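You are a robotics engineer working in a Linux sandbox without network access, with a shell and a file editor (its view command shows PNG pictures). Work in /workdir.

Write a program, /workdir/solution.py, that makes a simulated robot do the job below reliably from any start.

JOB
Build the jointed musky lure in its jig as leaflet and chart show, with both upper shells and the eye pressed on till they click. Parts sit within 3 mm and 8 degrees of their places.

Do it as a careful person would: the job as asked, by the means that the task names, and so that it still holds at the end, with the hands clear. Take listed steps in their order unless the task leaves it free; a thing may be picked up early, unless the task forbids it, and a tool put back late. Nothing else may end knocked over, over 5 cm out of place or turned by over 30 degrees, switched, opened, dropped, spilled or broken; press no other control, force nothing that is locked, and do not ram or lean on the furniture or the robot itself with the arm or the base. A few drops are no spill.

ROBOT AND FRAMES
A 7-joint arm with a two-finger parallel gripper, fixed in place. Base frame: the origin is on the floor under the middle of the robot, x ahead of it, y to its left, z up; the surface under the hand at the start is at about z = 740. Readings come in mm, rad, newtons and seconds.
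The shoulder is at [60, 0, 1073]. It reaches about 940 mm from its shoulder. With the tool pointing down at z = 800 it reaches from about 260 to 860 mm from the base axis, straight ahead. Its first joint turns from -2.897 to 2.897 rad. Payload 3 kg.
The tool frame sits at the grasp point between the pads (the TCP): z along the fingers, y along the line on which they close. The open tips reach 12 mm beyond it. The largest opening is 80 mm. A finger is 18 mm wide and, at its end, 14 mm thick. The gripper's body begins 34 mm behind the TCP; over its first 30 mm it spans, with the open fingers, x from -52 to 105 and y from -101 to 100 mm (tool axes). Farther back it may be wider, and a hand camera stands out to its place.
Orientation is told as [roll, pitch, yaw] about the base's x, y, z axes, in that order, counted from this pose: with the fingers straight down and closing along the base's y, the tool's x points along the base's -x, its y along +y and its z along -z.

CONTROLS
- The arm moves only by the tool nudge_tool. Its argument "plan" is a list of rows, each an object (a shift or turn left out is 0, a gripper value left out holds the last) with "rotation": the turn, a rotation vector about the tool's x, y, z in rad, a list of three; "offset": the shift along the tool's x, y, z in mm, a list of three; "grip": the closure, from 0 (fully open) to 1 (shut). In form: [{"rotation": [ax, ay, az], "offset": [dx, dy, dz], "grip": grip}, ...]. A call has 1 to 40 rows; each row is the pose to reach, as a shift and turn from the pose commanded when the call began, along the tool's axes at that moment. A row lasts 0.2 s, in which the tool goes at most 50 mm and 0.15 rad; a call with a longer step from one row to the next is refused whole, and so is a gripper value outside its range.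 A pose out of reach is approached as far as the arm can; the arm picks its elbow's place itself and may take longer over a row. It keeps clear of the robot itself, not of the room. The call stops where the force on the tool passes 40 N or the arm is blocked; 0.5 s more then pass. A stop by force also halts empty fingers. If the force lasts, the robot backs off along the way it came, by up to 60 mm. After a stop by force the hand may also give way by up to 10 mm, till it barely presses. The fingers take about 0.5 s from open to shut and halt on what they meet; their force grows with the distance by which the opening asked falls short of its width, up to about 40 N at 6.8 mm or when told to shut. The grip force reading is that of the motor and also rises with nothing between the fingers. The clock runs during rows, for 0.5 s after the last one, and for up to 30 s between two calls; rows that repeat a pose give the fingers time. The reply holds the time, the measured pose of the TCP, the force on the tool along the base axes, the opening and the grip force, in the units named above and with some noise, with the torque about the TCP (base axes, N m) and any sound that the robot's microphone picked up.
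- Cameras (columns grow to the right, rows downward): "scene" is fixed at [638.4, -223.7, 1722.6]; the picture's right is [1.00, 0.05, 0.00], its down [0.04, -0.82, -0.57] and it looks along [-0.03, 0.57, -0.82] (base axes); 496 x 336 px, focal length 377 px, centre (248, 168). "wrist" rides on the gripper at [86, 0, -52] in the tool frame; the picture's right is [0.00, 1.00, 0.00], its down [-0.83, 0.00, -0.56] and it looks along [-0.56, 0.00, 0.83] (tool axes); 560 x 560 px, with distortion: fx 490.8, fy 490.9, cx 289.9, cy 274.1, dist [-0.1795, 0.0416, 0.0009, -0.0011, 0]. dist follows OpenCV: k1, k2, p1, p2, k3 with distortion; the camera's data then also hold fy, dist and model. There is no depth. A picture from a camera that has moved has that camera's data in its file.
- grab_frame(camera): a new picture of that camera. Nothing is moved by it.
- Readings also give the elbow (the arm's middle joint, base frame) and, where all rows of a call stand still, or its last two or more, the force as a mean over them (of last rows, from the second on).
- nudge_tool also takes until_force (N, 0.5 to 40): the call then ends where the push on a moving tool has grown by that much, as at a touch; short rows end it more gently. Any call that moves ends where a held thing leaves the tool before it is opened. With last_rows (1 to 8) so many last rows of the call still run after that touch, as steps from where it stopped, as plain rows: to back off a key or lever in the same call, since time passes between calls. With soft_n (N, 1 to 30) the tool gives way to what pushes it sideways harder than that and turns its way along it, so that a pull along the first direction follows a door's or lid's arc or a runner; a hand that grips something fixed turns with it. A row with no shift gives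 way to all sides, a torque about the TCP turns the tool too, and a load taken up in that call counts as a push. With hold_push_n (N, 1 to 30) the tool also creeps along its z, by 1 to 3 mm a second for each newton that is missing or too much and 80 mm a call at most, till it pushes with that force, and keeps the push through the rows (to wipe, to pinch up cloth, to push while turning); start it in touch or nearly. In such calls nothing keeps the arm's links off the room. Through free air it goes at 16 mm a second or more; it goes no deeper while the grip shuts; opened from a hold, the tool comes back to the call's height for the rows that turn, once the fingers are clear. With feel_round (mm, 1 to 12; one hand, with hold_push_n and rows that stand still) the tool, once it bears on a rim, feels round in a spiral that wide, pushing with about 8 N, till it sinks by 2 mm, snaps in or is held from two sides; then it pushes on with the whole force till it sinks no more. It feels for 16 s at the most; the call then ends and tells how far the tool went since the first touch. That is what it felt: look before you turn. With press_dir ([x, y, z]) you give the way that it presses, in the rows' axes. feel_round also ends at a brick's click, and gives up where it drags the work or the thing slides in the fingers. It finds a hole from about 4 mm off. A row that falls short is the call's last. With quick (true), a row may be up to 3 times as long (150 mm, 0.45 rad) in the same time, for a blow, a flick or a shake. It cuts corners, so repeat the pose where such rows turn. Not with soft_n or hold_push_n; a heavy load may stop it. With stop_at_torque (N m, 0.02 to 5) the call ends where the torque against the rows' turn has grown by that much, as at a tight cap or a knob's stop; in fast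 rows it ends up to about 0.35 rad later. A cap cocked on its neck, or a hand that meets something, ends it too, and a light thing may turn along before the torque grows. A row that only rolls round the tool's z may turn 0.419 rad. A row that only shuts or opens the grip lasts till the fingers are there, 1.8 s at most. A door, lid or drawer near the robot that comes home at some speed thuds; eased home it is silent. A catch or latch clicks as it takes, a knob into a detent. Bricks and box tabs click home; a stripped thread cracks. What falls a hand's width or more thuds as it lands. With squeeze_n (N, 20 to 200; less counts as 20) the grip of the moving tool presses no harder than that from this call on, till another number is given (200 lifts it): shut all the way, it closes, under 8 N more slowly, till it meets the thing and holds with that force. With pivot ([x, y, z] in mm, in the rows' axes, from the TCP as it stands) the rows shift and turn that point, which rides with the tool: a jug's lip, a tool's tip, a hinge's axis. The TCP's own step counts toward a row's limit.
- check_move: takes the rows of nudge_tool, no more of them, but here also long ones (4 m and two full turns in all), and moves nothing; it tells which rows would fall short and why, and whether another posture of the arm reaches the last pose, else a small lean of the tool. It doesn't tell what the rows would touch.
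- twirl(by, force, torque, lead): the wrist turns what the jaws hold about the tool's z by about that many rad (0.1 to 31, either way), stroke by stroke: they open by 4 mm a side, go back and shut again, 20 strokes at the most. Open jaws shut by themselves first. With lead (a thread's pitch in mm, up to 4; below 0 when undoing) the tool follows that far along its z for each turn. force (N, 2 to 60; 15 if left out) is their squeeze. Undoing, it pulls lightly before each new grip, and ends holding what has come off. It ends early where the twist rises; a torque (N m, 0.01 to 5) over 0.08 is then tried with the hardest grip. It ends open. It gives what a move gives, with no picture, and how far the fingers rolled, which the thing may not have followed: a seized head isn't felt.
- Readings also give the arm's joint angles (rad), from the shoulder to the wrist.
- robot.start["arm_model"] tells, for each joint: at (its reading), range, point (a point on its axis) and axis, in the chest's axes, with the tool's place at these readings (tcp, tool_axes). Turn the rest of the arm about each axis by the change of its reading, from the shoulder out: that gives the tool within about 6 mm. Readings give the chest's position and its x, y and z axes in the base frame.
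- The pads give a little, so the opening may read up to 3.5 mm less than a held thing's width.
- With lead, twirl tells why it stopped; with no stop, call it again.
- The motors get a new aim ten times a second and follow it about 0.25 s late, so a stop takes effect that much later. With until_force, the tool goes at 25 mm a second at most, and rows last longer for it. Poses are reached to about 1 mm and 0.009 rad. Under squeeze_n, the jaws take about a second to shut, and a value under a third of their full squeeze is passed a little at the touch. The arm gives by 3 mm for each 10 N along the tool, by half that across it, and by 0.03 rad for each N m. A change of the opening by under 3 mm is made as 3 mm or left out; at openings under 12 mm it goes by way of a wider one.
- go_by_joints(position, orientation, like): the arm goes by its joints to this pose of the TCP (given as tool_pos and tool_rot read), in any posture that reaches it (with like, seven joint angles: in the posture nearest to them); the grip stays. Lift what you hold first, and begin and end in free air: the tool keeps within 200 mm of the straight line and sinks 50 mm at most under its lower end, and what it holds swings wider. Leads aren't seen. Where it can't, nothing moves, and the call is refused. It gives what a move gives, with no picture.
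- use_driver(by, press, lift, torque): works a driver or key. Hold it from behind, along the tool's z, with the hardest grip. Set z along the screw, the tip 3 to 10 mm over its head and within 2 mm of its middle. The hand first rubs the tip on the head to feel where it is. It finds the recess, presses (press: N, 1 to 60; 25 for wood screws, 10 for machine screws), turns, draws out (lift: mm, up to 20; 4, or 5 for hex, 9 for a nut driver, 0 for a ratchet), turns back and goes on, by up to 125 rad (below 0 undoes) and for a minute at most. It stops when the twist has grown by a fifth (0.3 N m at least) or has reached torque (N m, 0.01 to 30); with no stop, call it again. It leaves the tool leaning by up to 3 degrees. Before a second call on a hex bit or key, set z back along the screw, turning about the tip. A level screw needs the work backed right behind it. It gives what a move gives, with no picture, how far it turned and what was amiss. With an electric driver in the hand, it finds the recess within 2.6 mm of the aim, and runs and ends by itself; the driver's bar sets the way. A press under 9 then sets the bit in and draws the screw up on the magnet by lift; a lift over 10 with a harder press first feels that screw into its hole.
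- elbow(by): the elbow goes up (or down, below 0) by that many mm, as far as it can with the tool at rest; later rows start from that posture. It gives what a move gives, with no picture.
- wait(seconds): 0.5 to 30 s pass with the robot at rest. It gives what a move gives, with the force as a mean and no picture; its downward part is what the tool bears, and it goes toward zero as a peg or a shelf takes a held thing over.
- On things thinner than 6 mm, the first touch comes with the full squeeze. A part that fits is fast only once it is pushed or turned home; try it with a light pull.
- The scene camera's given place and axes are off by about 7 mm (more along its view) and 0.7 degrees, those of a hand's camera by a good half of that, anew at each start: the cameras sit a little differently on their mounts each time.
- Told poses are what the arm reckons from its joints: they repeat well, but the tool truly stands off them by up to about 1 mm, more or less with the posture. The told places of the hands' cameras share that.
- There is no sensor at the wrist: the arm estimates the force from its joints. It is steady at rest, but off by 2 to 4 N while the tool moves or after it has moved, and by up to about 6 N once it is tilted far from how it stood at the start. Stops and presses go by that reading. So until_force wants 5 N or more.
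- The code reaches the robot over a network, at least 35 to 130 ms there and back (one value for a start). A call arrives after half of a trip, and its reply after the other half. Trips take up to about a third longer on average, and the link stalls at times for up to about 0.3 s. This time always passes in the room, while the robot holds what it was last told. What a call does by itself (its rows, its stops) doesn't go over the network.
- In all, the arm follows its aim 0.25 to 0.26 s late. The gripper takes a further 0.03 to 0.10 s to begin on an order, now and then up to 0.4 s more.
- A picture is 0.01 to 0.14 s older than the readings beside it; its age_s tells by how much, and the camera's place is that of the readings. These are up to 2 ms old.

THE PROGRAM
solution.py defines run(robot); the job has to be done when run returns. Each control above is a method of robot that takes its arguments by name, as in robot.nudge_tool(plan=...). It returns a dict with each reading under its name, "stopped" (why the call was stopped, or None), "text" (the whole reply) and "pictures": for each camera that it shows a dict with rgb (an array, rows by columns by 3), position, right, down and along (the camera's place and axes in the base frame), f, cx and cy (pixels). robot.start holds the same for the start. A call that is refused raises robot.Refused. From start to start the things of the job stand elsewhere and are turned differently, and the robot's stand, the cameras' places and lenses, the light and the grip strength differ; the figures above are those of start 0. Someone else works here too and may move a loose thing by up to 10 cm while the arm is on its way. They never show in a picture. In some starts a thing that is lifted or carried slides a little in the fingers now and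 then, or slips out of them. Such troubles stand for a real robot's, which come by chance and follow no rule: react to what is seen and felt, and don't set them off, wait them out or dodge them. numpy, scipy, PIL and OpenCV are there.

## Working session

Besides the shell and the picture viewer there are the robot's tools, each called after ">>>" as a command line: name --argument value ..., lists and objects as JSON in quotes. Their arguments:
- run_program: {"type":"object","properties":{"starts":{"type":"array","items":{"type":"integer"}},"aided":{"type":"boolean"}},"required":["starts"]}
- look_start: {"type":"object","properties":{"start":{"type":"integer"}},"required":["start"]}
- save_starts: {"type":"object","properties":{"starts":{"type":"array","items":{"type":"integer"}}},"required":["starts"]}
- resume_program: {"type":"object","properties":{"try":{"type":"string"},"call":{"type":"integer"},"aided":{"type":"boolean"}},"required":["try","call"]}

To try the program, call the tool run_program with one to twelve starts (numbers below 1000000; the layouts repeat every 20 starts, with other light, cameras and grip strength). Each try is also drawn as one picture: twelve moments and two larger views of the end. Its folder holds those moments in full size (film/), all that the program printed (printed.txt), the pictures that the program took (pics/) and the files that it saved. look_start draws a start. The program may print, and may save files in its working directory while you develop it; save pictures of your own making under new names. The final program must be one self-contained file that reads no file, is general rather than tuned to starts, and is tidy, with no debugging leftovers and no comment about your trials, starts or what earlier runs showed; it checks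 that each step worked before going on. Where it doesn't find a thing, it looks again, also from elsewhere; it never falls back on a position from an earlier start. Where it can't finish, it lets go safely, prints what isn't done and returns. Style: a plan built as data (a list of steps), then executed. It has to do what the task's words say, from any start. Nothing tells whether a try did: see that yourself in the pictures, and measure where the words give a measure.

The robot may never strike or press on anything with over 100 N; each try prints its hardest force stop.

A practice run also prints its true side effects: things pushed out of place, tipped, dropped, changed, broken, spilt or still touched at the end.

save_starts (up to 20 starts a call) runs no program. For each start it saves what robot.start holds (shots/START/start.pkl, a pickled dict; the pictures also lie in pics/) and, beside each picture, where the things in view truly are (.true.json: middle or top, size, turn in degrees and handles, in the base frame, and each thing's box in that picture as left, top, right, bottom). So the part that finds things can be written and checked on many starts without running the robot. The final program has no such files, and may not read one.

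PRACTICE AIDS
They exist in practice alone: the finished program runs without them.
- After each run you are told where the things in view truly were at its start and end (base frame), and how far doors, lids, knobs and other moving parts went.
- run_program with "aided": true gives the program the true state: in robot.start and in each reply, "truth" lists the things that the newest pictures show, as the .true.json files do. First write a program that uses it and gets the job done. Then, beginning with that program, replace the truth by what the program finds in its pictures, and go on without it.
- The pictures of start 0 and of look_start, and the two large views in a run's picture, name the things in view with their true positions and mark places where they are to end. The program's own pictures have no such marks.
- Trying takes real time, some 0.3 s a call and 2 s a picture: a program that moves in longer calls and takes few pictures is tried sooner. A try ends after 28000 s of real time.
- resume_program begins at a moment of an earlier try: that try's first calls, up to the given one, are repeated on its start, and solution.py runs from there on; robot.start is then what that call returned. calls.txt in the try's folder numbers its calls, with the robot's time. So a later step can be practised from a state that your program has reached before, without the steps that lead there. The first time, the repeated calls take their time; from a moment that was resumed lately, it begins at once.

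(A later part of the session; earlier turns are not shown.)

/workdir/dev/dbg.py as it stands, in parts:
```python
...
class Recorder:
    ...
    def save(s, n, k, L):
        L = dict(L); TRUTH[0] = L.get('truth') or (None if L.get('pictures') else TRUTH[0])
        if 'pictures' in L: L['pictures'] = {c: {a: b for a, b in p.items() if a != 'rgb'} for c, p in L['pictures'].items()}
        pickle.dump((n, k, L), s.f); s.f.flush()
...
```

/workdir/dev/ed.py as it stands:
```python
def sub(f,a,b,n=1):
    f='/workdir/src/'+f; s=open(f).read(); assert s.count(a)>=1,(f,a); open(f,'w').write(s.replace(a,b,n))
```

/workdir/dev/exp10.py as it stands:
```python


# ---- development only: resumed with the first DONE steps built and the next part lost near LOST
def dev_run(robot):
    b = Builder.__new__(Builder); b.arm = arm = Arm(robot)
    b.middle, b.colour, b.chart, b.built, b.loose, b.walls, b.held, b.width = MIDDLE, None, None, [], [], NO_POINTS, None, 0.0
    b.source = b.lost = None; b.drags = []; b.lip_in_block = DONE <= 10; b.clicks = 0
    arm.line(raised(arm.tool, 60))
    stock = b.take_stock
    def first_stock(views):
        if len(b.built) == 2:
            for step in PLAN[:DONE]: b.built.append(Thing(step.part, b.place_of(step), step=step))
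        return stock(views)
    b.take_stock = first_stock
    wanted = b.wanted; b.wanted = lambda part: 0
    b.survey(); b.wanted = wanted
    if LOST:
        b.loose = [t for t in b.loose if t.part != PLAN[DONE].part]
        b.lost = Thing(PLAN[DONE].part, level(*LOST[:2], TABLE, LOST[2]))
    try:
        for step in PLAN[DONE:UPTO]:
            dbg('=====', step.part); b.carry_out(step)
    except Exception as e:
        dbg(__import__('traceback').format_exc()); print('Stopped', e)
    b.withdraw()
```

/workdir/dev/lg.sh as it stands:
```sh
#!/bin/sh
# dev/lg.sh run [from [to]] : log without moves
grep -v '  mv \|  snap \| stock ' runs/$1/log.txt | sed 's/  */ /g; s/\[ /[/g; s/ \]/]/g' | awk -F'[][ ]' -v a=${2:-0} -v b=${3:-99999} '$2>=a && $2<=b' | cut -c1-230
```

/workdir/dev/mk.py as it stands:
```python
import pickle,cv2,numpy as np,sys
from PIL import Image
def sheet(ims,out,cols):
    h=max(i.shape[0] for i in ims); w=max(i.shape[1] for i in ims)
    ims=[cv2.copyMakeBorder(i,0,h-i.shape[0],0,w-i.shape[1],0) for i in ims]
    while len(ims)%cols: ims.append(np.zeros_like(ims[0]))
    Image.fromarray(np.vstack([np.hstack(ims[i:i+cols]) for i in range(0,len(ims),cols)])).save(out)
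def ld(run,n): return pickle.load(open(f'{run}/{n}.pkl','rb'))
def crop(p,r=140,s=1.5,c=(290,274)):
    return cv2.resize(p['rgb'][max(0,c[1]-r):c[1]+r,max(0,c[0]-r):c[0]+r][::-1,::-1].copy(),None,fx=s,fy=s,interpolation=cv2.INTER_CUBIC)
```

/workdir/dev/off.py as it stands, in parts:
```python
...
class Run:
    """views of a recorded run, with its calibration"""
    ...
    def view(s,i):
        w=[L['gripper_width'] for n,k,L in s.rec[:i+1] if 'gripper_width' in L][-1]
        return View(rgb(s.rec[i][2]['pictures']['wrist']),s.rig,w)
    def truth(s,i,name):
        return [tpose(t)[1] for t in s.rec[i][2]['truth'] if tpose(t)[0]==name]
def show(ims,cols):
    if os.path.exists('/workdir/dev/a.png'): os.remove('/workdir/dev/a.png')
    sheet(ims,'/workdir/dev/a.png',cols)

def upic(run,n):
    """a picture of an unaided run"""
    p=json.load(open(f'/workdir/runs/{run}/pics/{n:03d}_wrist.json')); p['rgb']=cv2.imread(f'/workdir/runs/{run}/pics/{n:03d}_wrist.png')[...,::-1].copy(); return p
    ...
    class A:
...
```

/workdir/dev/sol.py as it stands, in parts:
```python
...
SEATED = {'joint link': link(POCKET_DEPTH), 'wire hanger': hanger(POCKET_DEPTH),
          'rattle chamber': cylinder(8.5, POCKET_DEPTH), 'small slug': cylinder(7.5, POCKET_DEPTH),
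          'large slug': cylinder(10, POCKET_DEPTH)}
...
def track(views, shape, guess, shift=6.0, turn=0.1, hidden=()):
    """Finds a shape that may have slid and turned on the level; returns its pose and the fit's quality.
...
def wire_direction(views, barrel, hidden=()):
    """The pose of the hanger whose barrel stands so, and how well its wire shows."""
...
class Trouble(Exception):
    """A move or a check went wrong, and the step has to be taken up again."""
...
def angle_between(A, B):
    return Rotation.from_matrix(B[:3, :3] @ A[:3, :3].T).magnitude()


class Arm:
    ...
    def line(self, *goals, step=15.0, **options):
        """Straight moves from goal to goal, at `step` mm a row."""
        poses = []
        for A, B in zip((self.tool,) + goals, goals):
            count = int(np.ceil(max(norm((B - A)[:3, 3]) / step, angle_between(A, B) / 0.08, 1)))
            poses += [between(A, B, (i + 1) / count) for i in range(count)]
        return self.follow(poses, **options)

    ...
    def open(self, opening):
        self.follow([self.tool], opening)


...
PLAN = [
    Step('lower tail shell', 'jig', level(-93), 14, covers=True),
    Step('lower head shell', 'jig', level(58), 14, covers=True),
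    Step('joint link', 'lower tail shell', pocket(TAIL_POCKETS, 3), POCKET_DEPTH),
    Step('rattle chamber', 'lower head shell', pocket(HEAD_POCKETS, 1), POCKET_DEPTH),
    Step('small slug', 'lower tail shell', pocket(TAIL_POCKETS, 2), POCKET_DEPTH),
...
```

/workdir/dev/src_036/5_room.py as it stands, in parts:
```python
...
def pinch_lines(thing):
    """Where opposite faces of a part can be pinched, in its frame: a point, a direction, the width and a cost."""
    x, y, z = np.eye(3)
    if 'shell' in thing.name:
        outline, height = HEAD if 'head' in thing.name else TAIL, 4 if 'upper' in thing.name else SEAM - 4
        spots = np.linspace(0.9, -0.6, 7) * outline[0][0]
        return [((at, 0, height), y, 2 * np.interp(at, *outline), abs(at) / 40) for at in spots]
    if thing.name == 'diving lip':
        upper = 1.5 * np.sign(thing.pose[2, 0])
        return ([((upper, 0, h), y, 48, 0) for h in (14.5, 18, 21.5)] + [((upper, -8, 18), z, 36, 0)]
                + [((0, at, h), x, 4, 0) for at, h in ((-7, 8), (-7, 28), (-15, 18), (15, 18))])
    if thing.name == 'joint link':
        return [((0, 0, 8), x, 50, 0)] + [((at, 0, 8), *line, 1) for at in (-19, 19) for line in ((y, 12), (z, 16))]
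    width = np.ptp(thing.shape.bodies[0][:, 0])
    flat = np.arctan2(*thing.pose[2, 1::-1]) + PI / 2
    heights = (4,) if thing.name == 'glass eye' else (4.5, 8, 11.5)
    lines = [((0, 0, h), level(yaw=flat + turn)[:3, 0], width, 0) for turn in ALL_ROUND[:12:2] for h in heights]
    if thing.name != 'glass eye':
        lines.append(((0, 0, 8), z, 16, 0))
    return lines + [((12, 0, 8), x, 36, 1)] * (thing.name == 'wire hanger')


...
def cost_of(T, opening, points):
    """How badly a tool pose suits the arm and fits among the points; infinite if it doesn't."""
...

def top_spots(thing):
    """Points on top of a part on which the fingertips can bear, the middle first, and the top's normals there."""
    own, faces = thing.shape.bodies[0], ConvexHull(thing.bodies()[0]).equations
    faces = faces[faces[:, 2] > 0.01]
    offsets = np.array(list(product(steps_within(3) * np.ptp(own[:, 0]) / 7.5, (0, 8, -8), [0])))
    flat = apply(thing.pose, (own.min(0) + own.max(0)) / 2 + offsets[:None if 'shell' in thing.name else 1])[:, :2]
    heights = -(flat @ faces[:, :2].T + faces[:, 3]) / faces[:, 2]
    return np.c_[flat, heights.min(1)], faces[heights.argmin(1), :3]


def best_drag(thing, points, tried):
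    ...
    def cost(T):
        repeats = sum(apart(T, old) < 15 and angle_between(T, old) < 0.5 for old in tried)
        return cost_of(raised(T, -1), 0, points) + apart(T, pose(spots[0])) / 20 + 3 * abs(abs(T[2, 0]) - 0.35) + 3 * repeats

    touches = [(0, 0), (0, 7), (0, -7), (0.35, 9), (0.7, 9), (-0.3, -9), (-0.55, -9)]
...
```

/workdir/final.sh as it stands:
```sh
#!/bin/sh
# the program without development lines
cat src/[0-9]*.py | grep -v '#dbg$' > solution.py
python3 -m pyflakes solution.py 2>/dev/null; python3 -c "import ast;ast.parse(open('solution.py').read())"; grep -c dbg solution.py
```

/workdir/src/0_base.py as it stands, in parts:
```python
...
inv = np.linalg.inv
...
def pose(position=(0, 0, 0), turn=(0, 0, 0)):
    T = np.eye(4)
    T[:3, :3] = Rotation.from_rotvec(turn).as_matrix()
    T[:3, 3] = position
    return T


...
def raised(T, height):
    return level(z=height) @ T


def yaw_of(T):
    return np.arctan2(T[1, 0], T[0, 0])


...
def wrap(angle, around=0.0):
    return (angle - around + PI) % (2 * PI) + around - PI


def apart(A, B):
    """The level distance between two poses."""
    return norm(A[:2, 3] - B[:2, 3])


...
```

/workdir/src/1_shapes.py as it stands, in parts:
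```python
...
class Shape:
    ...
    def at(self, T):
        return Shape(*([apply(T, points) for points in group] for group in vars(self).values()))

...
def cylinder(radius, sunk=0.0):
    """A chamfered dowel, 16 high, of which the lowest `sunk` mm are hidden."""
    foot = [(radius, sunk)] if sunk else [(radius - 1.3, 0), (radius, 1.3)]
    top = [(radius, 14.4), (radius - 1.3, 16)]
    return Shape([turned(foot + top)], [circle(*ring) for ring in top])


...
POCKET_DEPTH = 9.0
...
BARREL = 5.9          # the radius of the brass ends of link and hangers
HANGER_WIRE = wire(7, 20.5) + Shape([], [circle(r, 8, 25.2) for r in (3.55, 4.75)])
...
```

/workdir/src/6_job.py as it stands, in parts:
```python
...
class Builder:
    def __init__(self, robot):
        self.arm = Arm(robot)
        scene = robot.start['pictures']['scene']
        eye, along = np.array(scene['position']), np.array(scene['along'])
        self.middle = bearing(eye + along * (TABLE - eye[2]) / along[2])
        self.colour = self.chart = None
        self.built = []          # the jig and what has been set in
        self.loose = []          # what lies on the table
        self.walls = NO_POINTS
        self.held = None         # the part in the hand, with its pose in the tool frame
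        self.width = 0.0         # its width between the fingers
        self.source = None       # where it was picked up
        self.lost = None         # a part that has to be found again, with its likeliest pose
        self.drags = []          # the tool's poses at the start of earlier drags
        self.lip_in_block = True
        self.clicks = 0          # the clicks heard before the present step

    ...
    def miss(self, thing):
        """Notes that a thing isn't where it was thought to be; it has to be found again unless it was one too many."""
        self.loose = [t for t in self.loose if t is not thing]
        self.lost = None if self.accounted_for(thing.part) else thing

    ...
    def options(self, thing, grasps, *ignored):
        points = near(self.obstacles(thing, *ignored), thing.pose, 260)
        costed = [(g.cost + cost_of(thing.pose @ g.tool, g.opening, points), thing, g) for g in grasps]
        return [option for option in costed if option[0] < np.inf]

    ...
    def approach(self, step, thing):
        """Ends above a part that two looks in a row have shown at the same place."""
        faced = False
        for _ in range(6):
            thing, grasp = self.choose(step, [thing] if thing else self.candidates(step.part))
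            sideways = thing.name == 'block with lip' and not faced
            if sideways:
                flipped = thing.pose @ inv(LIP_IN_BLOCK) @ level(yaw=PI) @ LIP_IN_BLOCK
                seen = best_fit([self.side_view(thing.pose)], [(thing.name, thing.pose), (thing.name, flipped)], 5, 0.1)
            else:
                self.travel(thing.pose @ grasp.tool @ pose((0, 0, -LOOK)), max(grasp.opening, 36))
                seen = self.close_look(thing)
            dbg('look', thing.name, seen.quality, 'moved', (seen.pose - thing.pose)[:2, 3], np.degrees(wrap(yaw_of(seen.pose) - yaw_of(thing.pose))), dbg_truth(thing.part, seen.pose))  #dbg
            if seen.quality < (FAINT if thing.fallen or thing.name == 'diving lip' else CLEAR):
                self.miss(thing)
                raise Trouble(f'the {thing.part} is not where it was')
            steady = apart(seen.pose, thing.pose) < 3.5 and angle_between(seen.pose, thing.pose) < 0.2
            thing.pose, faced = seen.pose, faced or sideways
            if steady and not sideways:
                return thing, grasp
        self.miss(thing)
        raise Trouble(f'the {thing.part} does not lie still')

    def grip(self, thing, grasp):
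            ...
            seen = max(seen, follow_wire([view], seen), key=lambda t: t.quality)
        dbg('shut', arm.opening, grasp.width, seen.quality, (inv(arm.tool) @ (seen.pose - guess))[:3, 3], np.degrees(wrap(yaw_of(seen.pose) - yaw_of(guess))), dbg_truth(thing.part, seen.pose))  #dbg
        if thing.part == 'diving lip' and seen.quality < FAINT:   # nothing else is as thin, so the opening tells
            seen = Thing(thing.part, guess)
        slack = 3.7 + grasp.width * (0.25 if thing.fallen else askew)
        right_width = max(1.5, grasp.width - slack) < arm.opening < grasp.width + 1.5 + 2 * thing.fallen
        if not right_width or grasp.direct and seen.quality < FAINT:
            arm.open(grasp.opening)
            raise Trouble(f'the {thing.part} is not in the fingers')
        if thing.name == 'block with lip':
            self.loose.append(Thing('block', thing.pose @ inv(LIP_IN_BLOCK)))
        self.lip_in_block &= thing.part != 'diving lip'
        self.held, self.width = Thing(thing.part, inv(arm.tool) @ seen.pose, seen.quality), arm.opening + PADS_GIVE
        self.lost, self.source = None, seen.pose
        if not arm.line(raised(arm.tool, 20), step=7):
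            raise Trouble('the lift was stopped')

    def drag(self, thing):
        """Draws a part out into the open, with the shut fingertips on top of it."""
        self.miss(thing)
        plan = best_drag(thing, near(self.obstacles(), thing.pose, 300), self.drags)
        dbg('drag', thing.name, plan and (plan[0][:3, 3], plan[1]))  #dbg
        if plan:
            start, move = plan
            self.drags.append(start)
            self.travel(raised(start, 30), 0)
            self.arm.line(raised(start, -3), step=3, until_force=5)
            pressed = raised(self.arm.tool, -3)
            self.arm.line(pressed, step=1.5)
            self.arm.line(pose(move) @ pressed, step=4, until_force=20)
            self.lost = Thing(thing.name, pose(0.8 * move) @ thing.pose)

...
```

```bash
cd /workdir/dev
cat > /tmp/e.py <<'EOF'
from ed import sub
sub('5_room.py', '''        return [((at, 0, height), y, 2 * np.interp(at, *outline), abs(at) / 40) for at in spots]
''', '''        widths = 2 * np.interp(spots[:, None] + [-13, 0, 13], *outline)   # the pads meet the widest place within their span
        return [((at, 0, height), y, w.max(), abs(at) / 40 + np.ptp(w) / 10) for at, w in zip(spots, widths)]
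''')
sub('5_room.py', '''        repeats = sum(apart(T, old) < 15 and angle_between(T, old) < 0.5 for old in tried)
        return cost_of(raised(T, -1), 0, points) + apart(T, pose(spots[0])) / 20 + 3 * abs(abs(T[2, 0]) - 0.35) + 3 * repeats
''', '''        return cost_of(raised(T, -1), 0, points) + apart(T, pose(spots[0])) / 20 + 3 * abs(abs(T[2, 0]) - 0.35) + repeating(T, tried)
''')
sub('5_room.py', '''def top_spots(thing):''', '''def repeating(T, tried):
    """The cost of going once more to a tool pose that has not helped before."""
    return 3 * sum(apart(T, old) < 15 and angle_between(T, old) < 0.5 for old in tried)


def top_spots(thing):''')
sub('6_job.py', '''        self.drags = []          # the tool's poses at the start of earlier drags
''', '''        self.tried = []          # the tool's poses in earlier drags and in grips that failed
''')
sub('6_job.py', 'thing.pose, 300), self.drags)', 'thing.pose, 300), self.tried)')
sub('6_job.py', 'self.drags.append(start)', 'self.tried.append(start)')
sub('6_job.py', '''        costed = [(g.cost + cost_of(thing.pose @ g.tool, g.opening, points), thing, g) for g in grasps]
''', '''        poses = [thing.pose @ g.tool for g in grasps]
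        costed = [(g.cost + cost_of(T, g.opening, points) + repeating(T, self.tried), thing, g) for T, g in zip(poses, grasps)]
''')
sub('6_job.py', '''        self.miss(thing)
        arm.line(goal @ pose((0, 0, -32)), opening=grasp.opening)
''', '''        self.miss(thing)
        self.tried.append(goal)
        arm.line(goal @ pose((0, 0, -32)), opening=grasp.opening)
''')
sub('6_job.py', '''            raise Trouble(f'the {thing.part} is not in the fingers')
''', '''            raise Trouble(f'the {thing.part} is not in the fingers')
        self.tried.pop()
''')
EOF
PYTHONPATH=. python3 /tmp/e.py; sed -i 's/b.drags = \[\]/b.tried = []/' exp10.py; grep -n "drags" *.py | grep -v "^sol\|^final" | head; cd ..; cat runs/035_start3013/printed.txt; tail -60 runs/035_start3013/calls.txt | tr '\n' ';'; ls runs/035_start3013/pics | grep png | tail -30 | tr '\n' ' '; ls runs/035_start3013 runs/035_start3013/film
```

```text
exp6.py:3:# ---- development only: drags the shells first
Trying again: the lower tail shell is not where it was.
The lure is built.
235 383.2 s nudge_tool;236 383.3 s grab_frame;237 387.8 s nudge_tool;238 387.8 s grab_frame;239 394.1 s nudge_tool;240 394.2 s grab_frame;241 395.2 s nudge_tool;242 397.2 s nudge_tool;243 398.7 s nudge_tool;244 398.7 s grab_frame;245 400.0 s nudge_tool;246 406.6 s nudge_tool;247 406.6 s grab_frame;248 408.1 s nudge_tool;249 410.9 s nudge_tool;250 413.5 s nudge_tool;251 416.5 s nudge_tool;252 418.7 s nudge_tool;253 420.5 s nudge_tool;254 421.4 s nudge_tool;255 422.4 s nudge_tool;256 424.0 s nudge_tool;257 424.0 s grab_frame;258 428.5 s nudge_tool;259 428.5 s grab_frame;260 430.2 s nudge_tool;261 432.9 s nudge_tool;262 435.5 s nudge_tool;263 438.4 s nudge_tool;264 440.4 s nudge_tool;265 442.1 s nudge_tool;266 443.1 s nudge_tool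;267 444.1 s nudge_tool;268 445.1 s nudge_tool;269 447.7 s nudge_tool;270 450.3 s nudge_tool;271 451.3 s nudge_tool;272 455.4 s nudge_tool;273 455.5 s grab_frame;274 459.2 s nudge_tool;275 459.2 s grab_frame;276 460.3 s nudge_tool;277 462.2 s nudge_tool;278 463.2 s nudge_tool;279 463.2 s grab_frame;280 464.5 s nudge_tool;281 467.3 s nudge_tool;282 467.4 s grab_frame;283 468.8 s nudge_tool;284 471.2 s nudge_tool;285 473.8 s nudge_tool;286 476.8 s nudge_tool;287 478.7 s nudge_tool;288 480.5 s nudge_tool;289 482.1 s nudge_tool;290 482.1 s grab_frame;291 485.4 s nudge_tool;292 485.4 s grab_frame;293 489.7 s nudge_tool;294 489.8 s grab_frame;204_wrist.png 209_wrist.png 216_wrist.png 221_wrist.png 224_wrist.png 229_wrist.png 232_wrist.png 234_wrist.png 238_wrist.png 241_wrist.png 250_wrist.png 252_wrist.png 254_wrist.png 259_wrist.png 262_wrist.png 267_wrist.png 269_wrist.png 272_wrist.png 274_wrist.png 278_wrist.png 281_wrist.png 292_wrist.png 294_wrist.png 309_wrist.png 312_wrist.png 316_wrist.png 319_wrist.png 327_wrist.png 330_wrist.png 332_wrist.png runs/035_start3013:
calls.txt
film
film.png
pics
printed.txt
solution.py

runs/035_start3013/film:
00_0s.png
01_31s.png
02_66s.png
03_93s.png
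04_116s.png
05_151s.png
06_179s.png
07_231s.png
08_275s.png
09_346s.png
10_411s.png
11_490s.png
```

```bash
cd /workdir/dev; cat > /tmp/s.py <<'EOF'
from off import *
run='035_start3013'
ims=[cv2.putText(upic(run,n)['rgb'][::-1,::-1].copy(),str(n),(5,25),0,.8,(255,255,0),2) for n in (267,269,272,281,292,294,309,330,332)]
show([cv2.resize(i,(460,460)) for i in ims],3)
EOF
PYTHONPATH=. python3 /tmp/s.py
```

```text
Traceback (most recent call last):
  File "/tmp/s.py", line 1, in <module>
    from off import *
  File "/workdir/dev/off.py", line 4, in <module>
    from sol import *
  File "/workdir/dev/sol.py", line 13, in <module>
    import cv2
ModuleNotFoundError: No module named 'cv2'
```

View /workdir/dev/a.png

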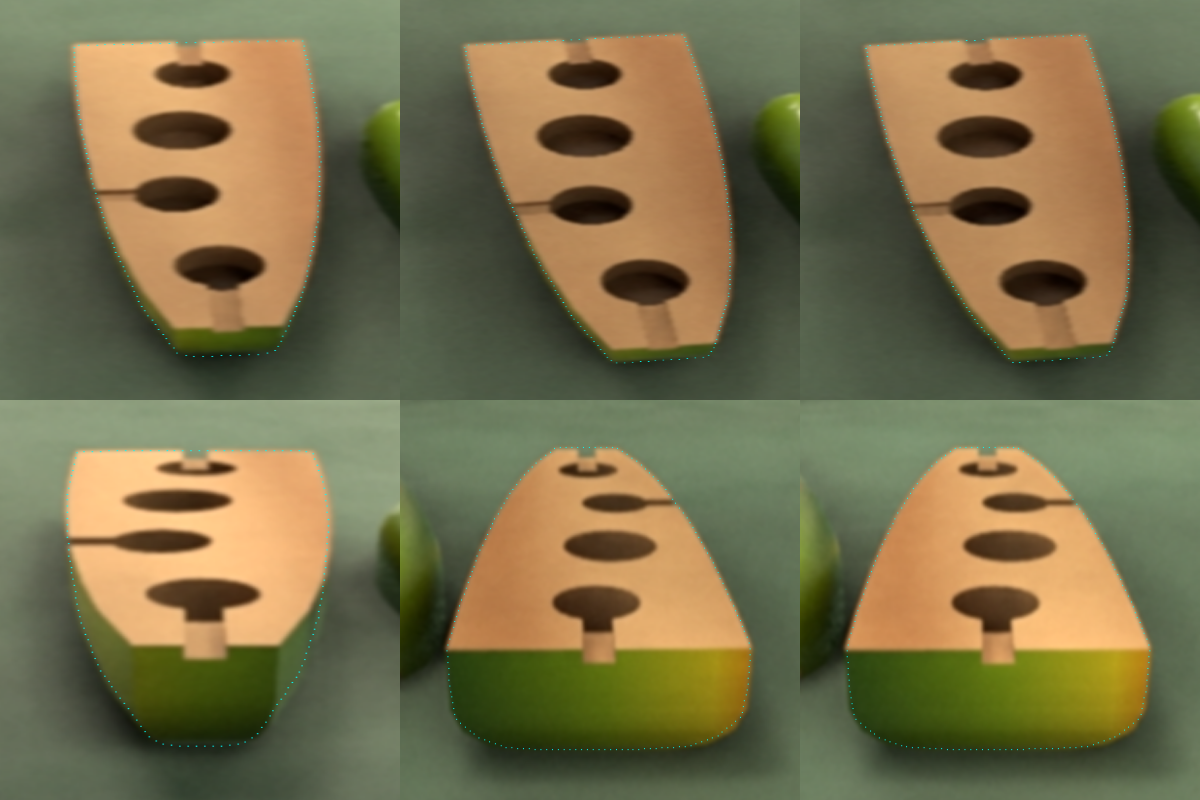

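```bash
cd /workdir/dev; cp /tmp/s.py t81.py; python3 t81.py; grep -c "self.tried" ../src/6_job.py
```

```text
6
```

View /workdir/dev/a.png

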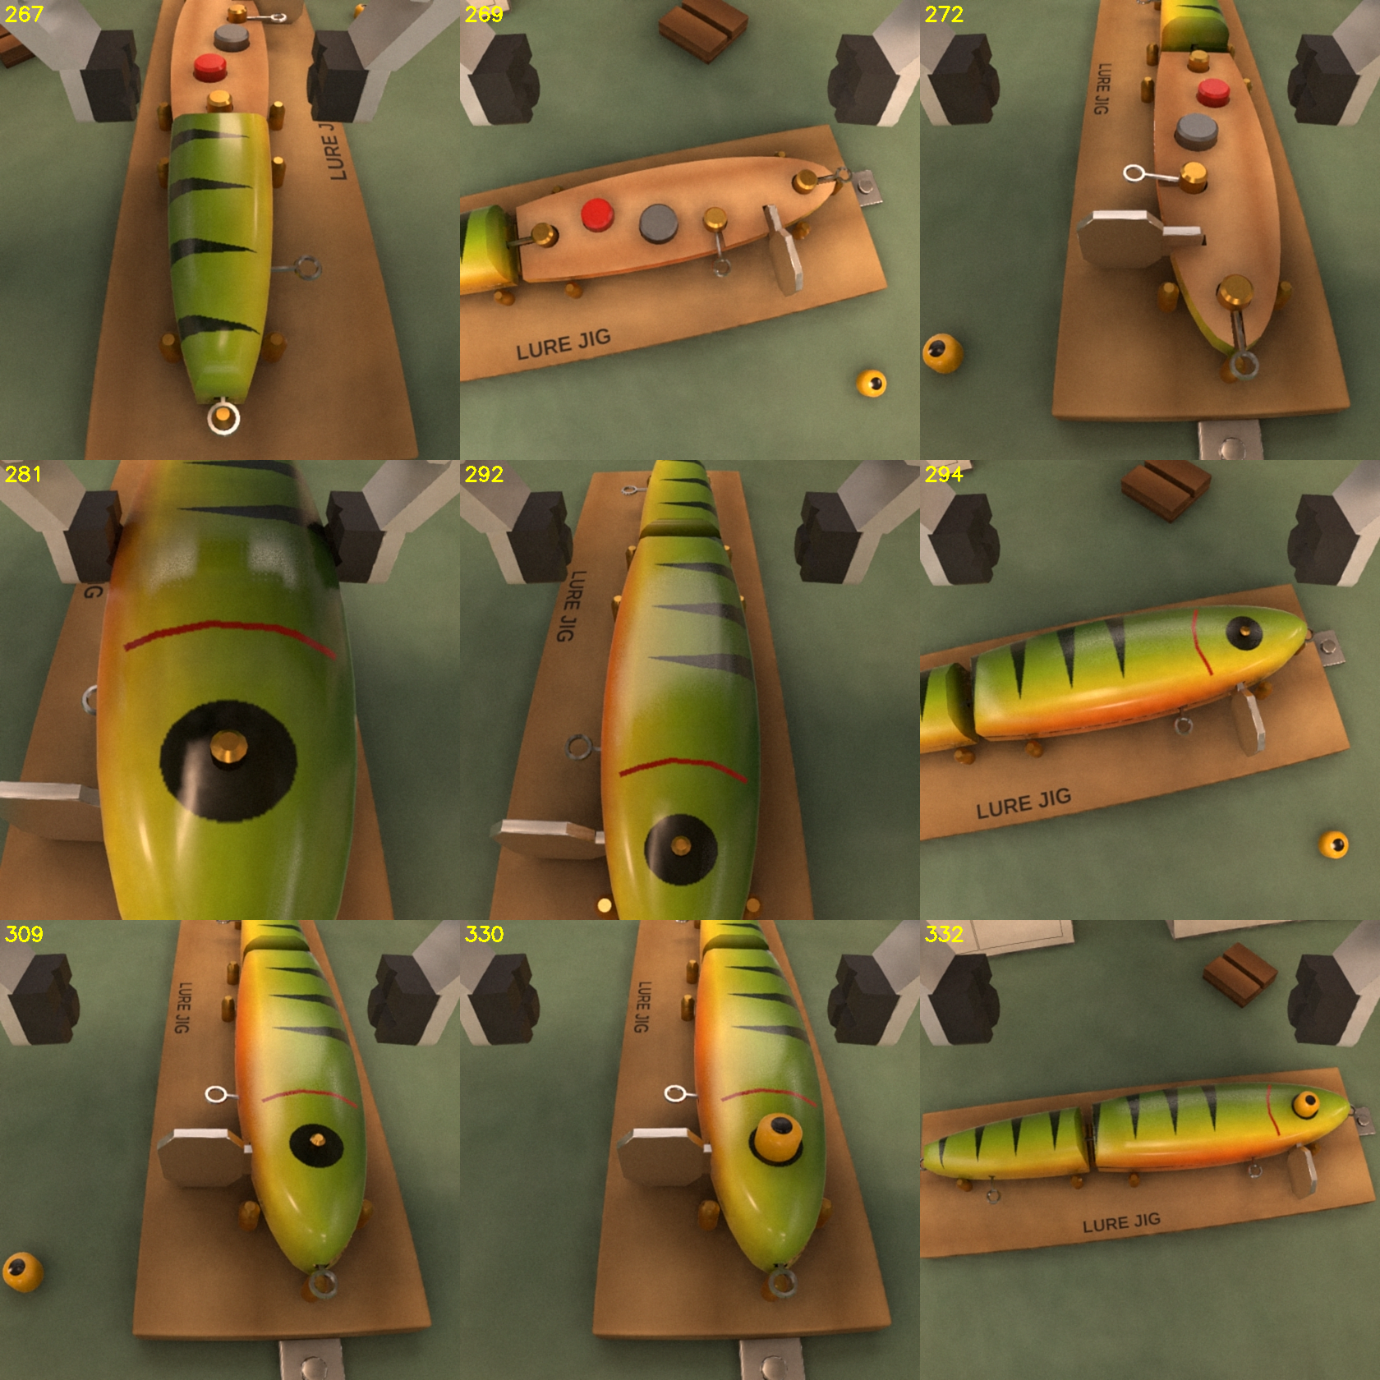

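```bash
cd /workdir; cat > solution.py <<'EOF'
def run(robot):
    for t in robot.start.get('truth') or []:
        if 'hanger' in t['name'] or 'upper head' in t['name']:
            print(t['name'], t['centre'], t['foot_top_z'], t['yaw'], t['tilt'])
EOF
```

```text
(no output)
```

>>> resume_program --try "035_start3013" --call 238 --aided true

```text
start 3013: the program ran to its end; ended at 388 s after 0 calls; force stops 0; side effects: none; picture: runs/040_start3013/film.png
truly, at the start (base frame, mm): lower head shell middle [392.0, 248.0, 749.0], turned -168.0 degrees; lower tail shell middle [344.0, 684.0, 749.0], turned 140.0 degrees; wire hanger middle [394.0, 568.0, 748.0], turned 99.0 degrees; wire hanger middle [561.0, 528.0, 748.0], turned 2.0 degrees; joint link middle [561.0, 599.0, 748.0], turned 135.0 degrees; large ballast slug middle [694.0, 215.0, 748.0], turned 74.0 degrees; small ballast slug middle [842.0, 60.0, 748.0], turned 30.0 degrees; rattle chamber middle [570.0, 267.0, 748.0], turned 127.0 degrees; diving lip middle [745.0, 427.0, 763.0], turned -8.0 degrees; upper head shell middle [661.0, 57.0, 751.0], turned 141.0 degrees; upper tail shell middle [751.0, 129.0, 749.0], turned 43.0 degrees; glass eye middle [582.0, 209.0, 745.0], turned -134.0 degrees; slotted block middle [744.0, 422.0, 747.0], turned -8.0 degrees
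truly, at the end (base frame, mm): lower head shell middle [604.0, 352.0, 761.0], turned -45.0 degrees; lower tail shell middle [496.0, 459.0, 761.0], turned -45.0 degrees; wire hanger middle [476.0, 454.0, 769.0], turned -133.0 degrees; wire hanger middle [663.0, 293.0, 769.0], turned -43.0 degrees; wire hanger middle [597.0, 325.0, 771.0], turned -140.0 degrees; joint link middle [537.0, 419.0, 769.0], turned 134.0 degrees; large ballast slug middle [589.0, 357.0, 769.0], turned 89.0 degrees; rattle chamber middle [576.0, 387.0, 769.0], turned -174.0 degrees; diving lip middle [613.0, 295.0, 770.0], turned -45.0 degrees; upper head shell middle [661.0, 57.0, 751.0], turned 141.0 degrees; upper tail shell middle [496.0, 459.0, 779.0], turned -45.0 degrees; glass eye middle [582.0, 209.0, 745.0], turned -134.0 degrees; slotted block middle [744.0, 422.0, 747.0], turned -8.0 degrees; lure chart middle [970.0, 445.0, 873.0], turned -37.0 degrees
wire hanger [476.0, 454.0, 769.0] [761.0, 777.0] -133.0 0
wire hanger [663.0, 293.0, 769.0] [761.0, 777.0] -43.0 0
wire hanger [597.0, 325.0, 771.0] [761.0, 781.0] -140.0 5
upper head shell [661.0, 57.0, 751.0] [740.0, 762.0] 141.0 0
```

```bash
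cd /workdir; cat solution.py
```

```text
def run(robot):
    for t in robot.start.get('truth') or []:
        if 'hanger' in t['name'] or 'upper head' in t['name']:
            print(t['name'], t['centre'], t['foot_top_z'], t['yaw'], t['tilt'])
```

>>> resume_program --try "035_start3013" --call 294 --aided true

```text
start 3013: the program ran to its end; ended at 490 s after 0 calls; force stops 2, the hardest at 46 N; side effects: none; picture: runs/041_start3013/film.png
truly, at the start (base frame, mm): lower head shell middle [392.0, 248.0, 749.0], turned -168.0 degrees; lower tail shell middle [344.0, 684.0, 749.0], turned 140.0 degrees; wire hanger middle [394.0, 568.0, 748.0], turned 99.0 degrees; wire hanger middle [561.0, 528.0, 748.0], turned 2.0 degrees; joint link middle [561.0, 599.0, 748.0], turned 135.0 degrees; large ballast slug middle [694.0, 215.0, 748.0], turned 74.0 degrees; small ballast slug middle [842.0, 60.0, 748.0], turned 30.0 degrees; rattle chamber middle [570.0, 267.0, 748.0], turned 127.0 degrees; diving lip middle [745.0, 427.0, 763.0], turned -8.0 degrees; upper head shell middle [661.0, 57.0, 751.0], turned 141.0 degrees; upper tail shell middle [751.0, 129.0, 749.0], turned 43.0 degrees; glass eye middle [582.0, 209.0, 745.0], turned -134.0 degrees; slotted block middle [744.0, 422.0, 747.0], turned -8.0 degrees
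truly, at the end (base frame, mm): lower head shell middle [604.0, 352.0, 761.0], turned -45.0 degrees; lower tail shell middle [496.0, 458.0, 761.0], turned -44.0 degrees; wire hanger middle [476.0, 453.0, 769.0], turned -132.0 degrees; wire hanger middle [461.0, 491.0, 769.0], turned 137.0 degrees; wire hanger middle [662.0, 293.0, 769.0], turned -45.0 degrees; wire hanger middle [598.0, 325.0, 771.0], turned -139.0 degrees; joint link middle [538.0, 419.0, 769.0], turned 135.0 degrees; diving lip middle [613.0, 295.0, 770.0], turned -45.0 degrees; upper head shell middle [604.0, 352.0, 781.0], turned -46.0 degrees; upper tail shell middle [496.0, 458.0, 779.0], turned -44.0 degrees; glass eye middle [640.0, 314.0, 793.0], turned -123.0 degrees; slotted block middle [744.0, 422.0, 747.0], turned -8.0 degrees; leaflet middle [596.0, 780.0, 873.0], turned -43.0 degrees; lure chart middle [970.0, 445.0, 873.0], turned -37.0 degrees
wire hanger [476.0, 453.0, 769.0] [761.0, 777.0] -132.0 0
wire hanger [461.0, 491.0, 769.0] [761.0, 777.0] 137.0 0
wire hanger [662.0, 293.0, 769.0] [761.0, 777.0] -45.0 0
wire hanger [598.0, 325.0, 771.0] [761.0, 780.0] -139.0 4
upper head shell [604.0, 352.0, 781.0] [770.0, 792.0] -46.0 0
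```

```bash
cd /workdir/dev; cat verify.py | head -50; cat > t82.py <<'EOF'
from off import *
import re
rows=[]
for run in sorted(glob.glob('/workdir/runs/0[23][0-9]_*')):
    if not os.path.exists(run+'/log.txt') or int(os.path.basename(run)[:3]) not in (23,25,28,29,31,33,36): continue
    L=open(run+'/log.txt').read().split('=====')
    hs=[s for s in L if s.startswith(' wire hanger')]
    for k,s in enumerate(hs):
        ch=re.findall(r'choose wire hanger .*\[(.*?)\]\n',s); sh=re.findall(r'shut .* (\S+) \| true.*dyaw (\S+) tilt (\S+)',s); ih=re.findall(r'in hand .* (\S+) \| true.*dyaw (\S+) tilt (\S+)',s)
        ck=re.findall(r'check wire hanger (\S+) \[(.*?)\] (\S+) \| true.*dyaw (\S+) tilt (\S+)',s); w=re.findall(r'wire (\S+) (\S+)\n',s)
        if ck and ih and sh: rows.append((os.path.basename(run),k,float(sh[-1][1]),float(ih[-1][1]),float(ck[-1][2]),float(ck[-1][3]),float(ck[-1][4]),len(ck)))
R=np.array([r[1:] for r in rows])
for k in range(4):
    m=R[R[:,0]==k]; true=m[:,3]-m[:,4]
    print(k,len(m),'shut err',m[:,1].mean().round(1),m[:,1].std().round(1),'inhand err',m[:,2].mean().round(1),m[:,2].std().round(1),'true after',true.mean().round(1),true.std().round(1),np.sort(abs(true))[-4:].round(1),'meas err',m[:,4].mean().round(1),m[:,4].std().round(1),'tilt',np.sort(m[:,5])[-3:],'rechecks',(m[:,6]>1).sum())
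EOF
python3 t82.py
```

```text
"""worst true offsets at the end of aided runs, and sounds heard"""
import sys,re; sys.path.insert(0,'/workdir/dev')
from rel import *
for name in sys.argv[1:]:
    name=name.split('/')[-1]; rec=load_rec('/workdir/runs/'+name)
    s=rel(rec[max(i for i,r in enumerate(rec) if r[2].get('truth'))][2]['truth'])
    items=re.findall(r'(\w+)\(([^)]*)\)',s)
    off=max(np.hypot(*map(float,v.split(',')[:2])) for _,v in items)
    turn=max([abs(float(x[1:])) for _,v in items for x in v.split(',') if x[0] in 'yT']+[0])
    zs=sorted({x for _,v in items for x in v.split(',') if x[0]=='z'})
    print(name,len(items),'off',round(off,1),'turn',turn,' '.join(zs),[L['heard'] for n,k,L in rec if L.get('heard')])
0 55 shut err -0.7 1.6 inhand err -0.6 1.6 true after 0.5 1.5 [3.2 3.3 4.2 4.2] meas err -0.8 1.4 tilt [0. 0. 0.] rechecks 0
1 55 shut err -0.5 1.5 inhand err -0.8 1.7 true after 1.2 1.8 [3.8 3.8 4.6 7.2] meas err -1.2 1.0 tilt [0. 0. 0.] rechecks 0
2 55 shut err -0.5 1.6 inhand err -0.8 1.9 true after 0.8 1.9 [3.5 4.  4.1 5.8] meas err -1.2 0.9 tilt [0. 0. 0.] rechecks 1
3 54 shut err 0.2 1.1 inhand err 0.4 1.1 true after -0.3 1.2 [2.1 2.4 3.8 4. ] meas err 0.7 1.7 tilt [0. 0. 0.] rechecks 0
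```

```bash
cd /workdir/dev; cat >> t82.py <<'EOF'
for r in rows:
    if abs(r[4]-r[5])>3.7: print(r)
EOF
python3 t82.py | tail -n +5; cd ..; dev/lg.sh 036_start3004 | grep -n -i "hanger\|wire" | cut -c1-200
```

```text
('023_start72', 1, -3.0, -3.0, 1.83, -2.0, 0.0, 1)
('023_start74', 3, 3.0, 3.0, -1.78, 2.0, 0.0, 1)
('023_start79', 1, -3.0, -4.0, 0.8, -3.0, 0.0, 1)
('025_start83', 3, 4.0, 4.0, -2.01, 2.0, 0.0, 1)
('028_start87', 2, -4.0, -4.0, 2.07, -2.0, 0.0, 1)
('028_start89', 1, -5.0, -7.0, 6.23, -1.0, 0.0, 1)
('033_start122', 2, -4.0, -4.0, 1.95, -2.0, 0.0, 1)
('033_start127', 0, -3.0, -4.0, 2.22, -2.0, 0.0, 1)
('033_start2000', 0, -4.0, -4.0, 2.18, -2.0, 0.0, 1)
('033_start2000', 1, -4.0, -4.0, 1.55, -3.0, 0.0, 1)
('036_start3004', 2, -1.0, -6.0, 2.8, -3.0, 0.0, 2)
59:[120 179s] ===== wire hanger
60:[120 179s] choose wire hanger [482.52 622.97] cost 0.37 direct True open 27.61 [0. 0. 60.08]
61:[122 182s] look wire hanger 0.81 moved [-0.19 0.61] 3.31 | true [0.4 0.3] dz 0.0 dyaw -2 tilt 0
67:[134 199s] wire 0.95 1.54
68:[134 199s] check wire hanger 0.81 [-0.8 0.14] -1.73 | true [0.2 1.] dz 0.0 dyaw -2 tilt 0
69:[134 199s] ===== wire hanger
70:[134 199s] choose wire hanger [382.89 380.49] cost 2.23 direct True open 27.59 [-0. 10. -47.07]
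71:[136 202s] look wire hanger 0.75 moved [-0.68 -0.07] 0.39 | true [0.5 0.3] dz 0.0 dyaw -1 tilt 0
77:[148 219s] wire 0.9 1.62
78:[148 219s] check wire hanger 0.7 [-0.12 0.2] -1.35 | true [-0.4 1.2] dz 0.0 dyaw -2 tilt 0
79:[148 219s] ===== wire hanger
80:[148 219s] choose wire hanger [294.34 780.57] cost 1.84 direct True open 27.59 [0. -10. 9.31]
81:[150 222s] look wire hanger 0.8 moved [-0.32 0.97] -8.53 | true [0.7 0.6] dz 0.0 dyaw -1 tilt 0
87:[162 240s] wire 0.93 5.3
88:[162 240s] check wire hanger 0.0 [0.69 -1.18] 5.08 | true [-0.8 1.] dz 0.0 dyaw -1 tilt 0
90:[167 246s] wire 0.91 5.48
91:[167 246s] check wire hanger 0.68 [0.59 -1.38] 2.8 | true [-0.6 1.6] dz 0.0 dyaw -3 tilt 0
92:[167 246s] ===== wire hanger
93:[167 246s] choose wire hanger [217.13 808.6] cost 2.69 direct True open 27.63 [0. 10. 164.52]
94:[169 251s] look wire hanger 0.79 moved [-0.59 1.57] 4.88 | true [-0.6 0.1] dz 0.0 dyaw 0 tilt 0
100:[181 270s] wire 0.9 0.96
101:[181 270s] check wire hanger 0.74 [-0.25 0.8] -0.9 | true [-0.2 1.3] dz 0.0 dyaw -0 tilt 0
116:[202 305s] wire 0.9 1.64
117:[202 305s] check wire hanger 0.71 [-1.49 0.62] 3.43 | true [0.7 0.8] dz 0.0 dyaw 1 tilt 0
118:[202 305s] wire 0.9 0.46
119:[202 305s] check wire hanger 0.72 [-0.23 1.11] 1.17 | true [0.5 0.4] dz 0.0 dyaw -0 tilt 0
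129:[218 335s] wire 0.83 7.82
130:[218 335s] check wire hanger 0.0 [0.23 -0.03] 5.45 | true [0.7 0.5] dz 0.0 dyaw 1 tilt 0
131:[228 350s] inspect wire hanger wire hanger [569.68 369.66 761.] 0 4 -> (array([570.79, 369.04, 761.86]), 0.66, 1, True, '| true [0. 0.5] dz 1.1 dyaw -1 tilt 0')
132:[228 350s] wire 0.87 0.02
133:[228 350s] check wire hanger 0.67 [0.97 1.46] 1.34 | true [0.7 1.] dz 0.0 dyaw 1 tilt 0
```

```bash
cd /workdir/dev; cat > t83.py <<'EOF'
from off import *
import re
from multiprocessing import Pool
def one(run):
    name=os.path.basename(run); out=[]
    try: R=Run(name)
    except Exception as e: return out
    L=open(run+'/log.txt').read().split('=====')
    for k,s in enumerate([s for s in L if s.startswith(' wire hanger')]):
        m=re.findall(r'\[(\d+) \d+s\] check wire hanger',s)
        if not m: continue
        i=int(m[0]); v=R.view(i); step=PLAN[6+k]
        sh=R.truth(i,step.holder)
        if not sh: continue
        place=sh[0]@step.seat
        tr=[t for t in R.truth(i,'wire hanger') if apart(t,place)<4]
        if not tr: continue
        T,q=track([v],SEATED['wire hanger'],place,4,0.15); P,plain=wire_direction([v],T)
        y=lambda A: np.degrees(wrap(yaw_of(A)-yaw_of(tr[0])))
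        out.append((k,np.degrees(wrap(yaw_of(tr[0])-yaw_of(place))),y(T),y(P),q,plain))
    return out
runs=[r for r in sorted(glob.glob('/workdir/runs/0[23][0-9]_*')) if os.path.exists(r+'/rig.pkl') and int(os.path.basename(r)[:3]) in (23,25,28,29,31,33,36)]
with Pool(3) as p: A=np.array(sum(p.map(one,runs),[]))
np.save('h83.npy',A)
for k in range(4):
    m=A[A[:,0]==k]; b=(m[:,2]+m[:,3])/2
    print(k,len(m),'true',m[:,1].mean().round(1),m[:,1].std().round(1),'T',m[:,2].mean().round(1),m[:,2].std().round(1),'P',m[:,3].mean().round(1),m[:,3].std().round(1),'blend',b.mean().round(1),b.std().round(1),abs(b).max().round(1),'diff',abs(m[:,2]-m[:,3]).max().round(1))
b=A[:,1]+(A[:,2]+A[:,3])/2
print(np.c_[A[:,0],A[:,1],b,A[:,1]+A[:,2],A[:,1]+A[:,3],A[:,4:]][(abs(A[:,1])>3.5)|(abs(b)>3)].round(1))
EOF
time python3 t83.py
```

```text
0 55 true 0.4 1.5 T -0.8 1.4 P -1.2 0.9 blend -1.0 1.1 2.7 diff 2.5
1 55 true 1.0 1.8 T -1.2 1.0 P -1.4 1.0 blend -1.3 0.8 3.3 diff 2.5
2 55 true 0.8 1.9 T -1.1 1.0 P -1.4 0.8 blend -1.3 0.8 2.8 diff 2.5
3 54 true -0.3 1.1 T 0.6 1.3 P 0.8 1.2 blend 0.7 1.0 2.4 diff 5.0
[[ 1.   4.   2.2  2.2  2.2  0.7  0.9]
 [ 3.  -4.  -1.9 -1.9 -1.9  0.7  0.9]
 [ 3.   2.   4.1  5.3  2.8  0.5  0.8]
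 [ 1.  -2.  -3.3 -2.1 -4.6  0.6  0.9]
 [ 3.  -4.  -2.1 -2.1 -2.1  0.7  0.9]
 [ 2.   4.   2.   2.   2.   0.8  0.9]
 [ 1.   7.   4.2  4.2  4.2  0.6  0.9]
 [ 1.  -2.  -4.5 -4.5 -4.5  0.8  1. ]
 [ 2.   4.   1.9  1.9  1.9  0.7  0.9]
 [ 0.   4.   3.5  4.7  2.2  0.6  0.9]
 [ 1.   0.  -3.3 -4.6 -2.1  0.6  0.9]
 [ 0.   4.   2.   2.   2.   0.7  0.9]
 [ 1.   4.   3.4  2.1  4.6  0.6  0.9]
 [ 2.   6.   3.6  3.6  3.6  0.7  0.9]]
real	0m7.325s
user	0m13.353s
sys	0m0.438s
```

```bash
cd /workdir/dev; sed -n 35,62p ../src/1_shapes.py; cat > t84.py <<'EOF'
from off import *
import re, sol
from multiprocessing import Pool
ZS=(-1.6,-1.2,-.8,-.4,0,.4,.8,1.2)
def one(run):
    name=os.path.basename(run); out=[]
    R=Run(name)
    L=open(run+'/log.txt').read().split('=====')
    for k,s in enumerate([s for s in L if s.startswith(' wire hanger')]):
        m=re.findall(r'\[(\d+) \d+s\] check wire hanger',s)
        if not m: continue
        i=int(m[0]); v=R.view(i); step=PLAN[6+k]
        sh=R.truth(i,step.holder)
        if not sh: continue
        place=sh[0]@step.seat
        tr=[t for t in R.truth(i,'wire hanger') if apart(t,place)<4]
        if not tr: continue
        y=lambda A: np.degrees(wrap(yaw_of(A)-yaw_of(tr[0])))
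        side=(inv(tr[0])@v.camera)[:3,3]
        row=[k,side[1]/side[2]]
        for dz in ZS:
            shape=cylinder(BARREL,POCKET_DEPTH)+HANGER_WIRE.at(pose((0,0,dz)))
            T,q=track([v],shape,tr[0],2,0.1); row+=[y(T),q]
        out.append(row)
    return out
runs=[r for r in sorted(glob.glob('/workdir/runs/0[23][0-9]_*')) if os.path.exists(r+'/rig.pkl') and int(os.path.basename(r)[:3]) in (23,25,28,29,31,33,36)]
with Pool(3) as p: A=np.array(sum(p.map(one,runs),[]))
for j,dz in enumerate(ZS):
    e=A[:,2+2*j]; print(dz,'q',A[:,3+2*j].mean().round(3),'rms',np.sqrt((e**2).mean()).round(2),[e[A[:,0]==k].mean().round(1) for k in range(4)],'slope',np.polyfit(A[:,1],e,1).round(2))
print([A[A[:,0]==k,1].mean().round(2) for k in range(4)])
EOF
time python3 t84.py
```

```text
def rectangle(x0, x1, y0, y1, z):
    return np.array([[x0, y0, z], [x1, y0, z], [x1, y1, z], [x0, y1, z], [x0, y0, z]], float)


def box(x0, x1, y0, y1, z0, z1):
    return np.vstack([rectangle(x0, x1, y0, y1, z0), rectangle(x0, x1, y0, y1, z1)])


def turned(profile):
    """A round body from (radius, height) pairs."""
    return np.vstack([circle(r, z) for r, z in profile])


def cylinder(radius, sunk=0.0):
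    """A chamfered dowel, 16 high, of which the lowest `sunk` mm are hidden."""
    foot = [(radius, sunk)] if sunk else [(radius - 1.3, 0), (radius, 1.3)]
    top = [(radius, 14.4), (radius - 1.3, 16)]
    return Shape([turned(foot + top)], [circle(*ring) for ring in top])


def wire(x0, x1):
    return Shape([], [np.array([[x0, y, 8.0], [x1, y, 8.0]]) for y in (-0.9, 0.9)])


def hanger(sunk=0.0):
    return cylinder(BARREL, sunk) + HANGER_WIRE


-1.6 q 0.658 rms 3.18 [np.float64(-2.2), np.float64(-2.6), np.float64(-2.8), np.float64(1.7)] slope [-5.17 -0.23]
-1.2 q 0.671 rms 2.61 [np.float64(-1.9), np.float64(-2.1), np.float64(-2.4), np.float64(1.4)] slope [-4.13 -0.24]
-0.8 q 0.681 rms 2.22 [np.float64(-1.7), np.float64(-1.8), np.float64(-1.9), np.float64(1.0)] slope [-3.24 -0.31]
-0.4 q 0.685 rms 1.79 [np.float64(-1.2), np.float64(-1.4), np.float64(-1.5), np.float64(0.6)] slope [-2.25 -0.35]
0 q 0.689 rms 1.49 [np.float64(-0.9), np.float64(-1.2), np.float64(-1.3), np.float64(0.6)] slope [-1.73 -0.28]
0.4 q 0.686 rms 1.17 [np.float64(-0.6), np.float64(-0.8), np.float64(-0.7), np.float64(-0.0)] slope [-0.47 -0.41]
0.8 q 0.682 rms 0.93 [np.float64(-0.1), np.float64(-0.8), np.float64(-0.2), np.float64(-0.2)] slope [ 0.06 -0.33]
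1.2 q 0.677 rms 1.17 [np.float64(0.6), np.float64(-0.3), np.float64(0.1), np.float64(-0.4)] slope [ 1.08 -0.27]
[np.float64(0.49), np.float64(0.42), np.float64(0.43), np.float64(-0.37)]
real	0m18.272s
user	0m34.966s
sys	0m0.403s
```

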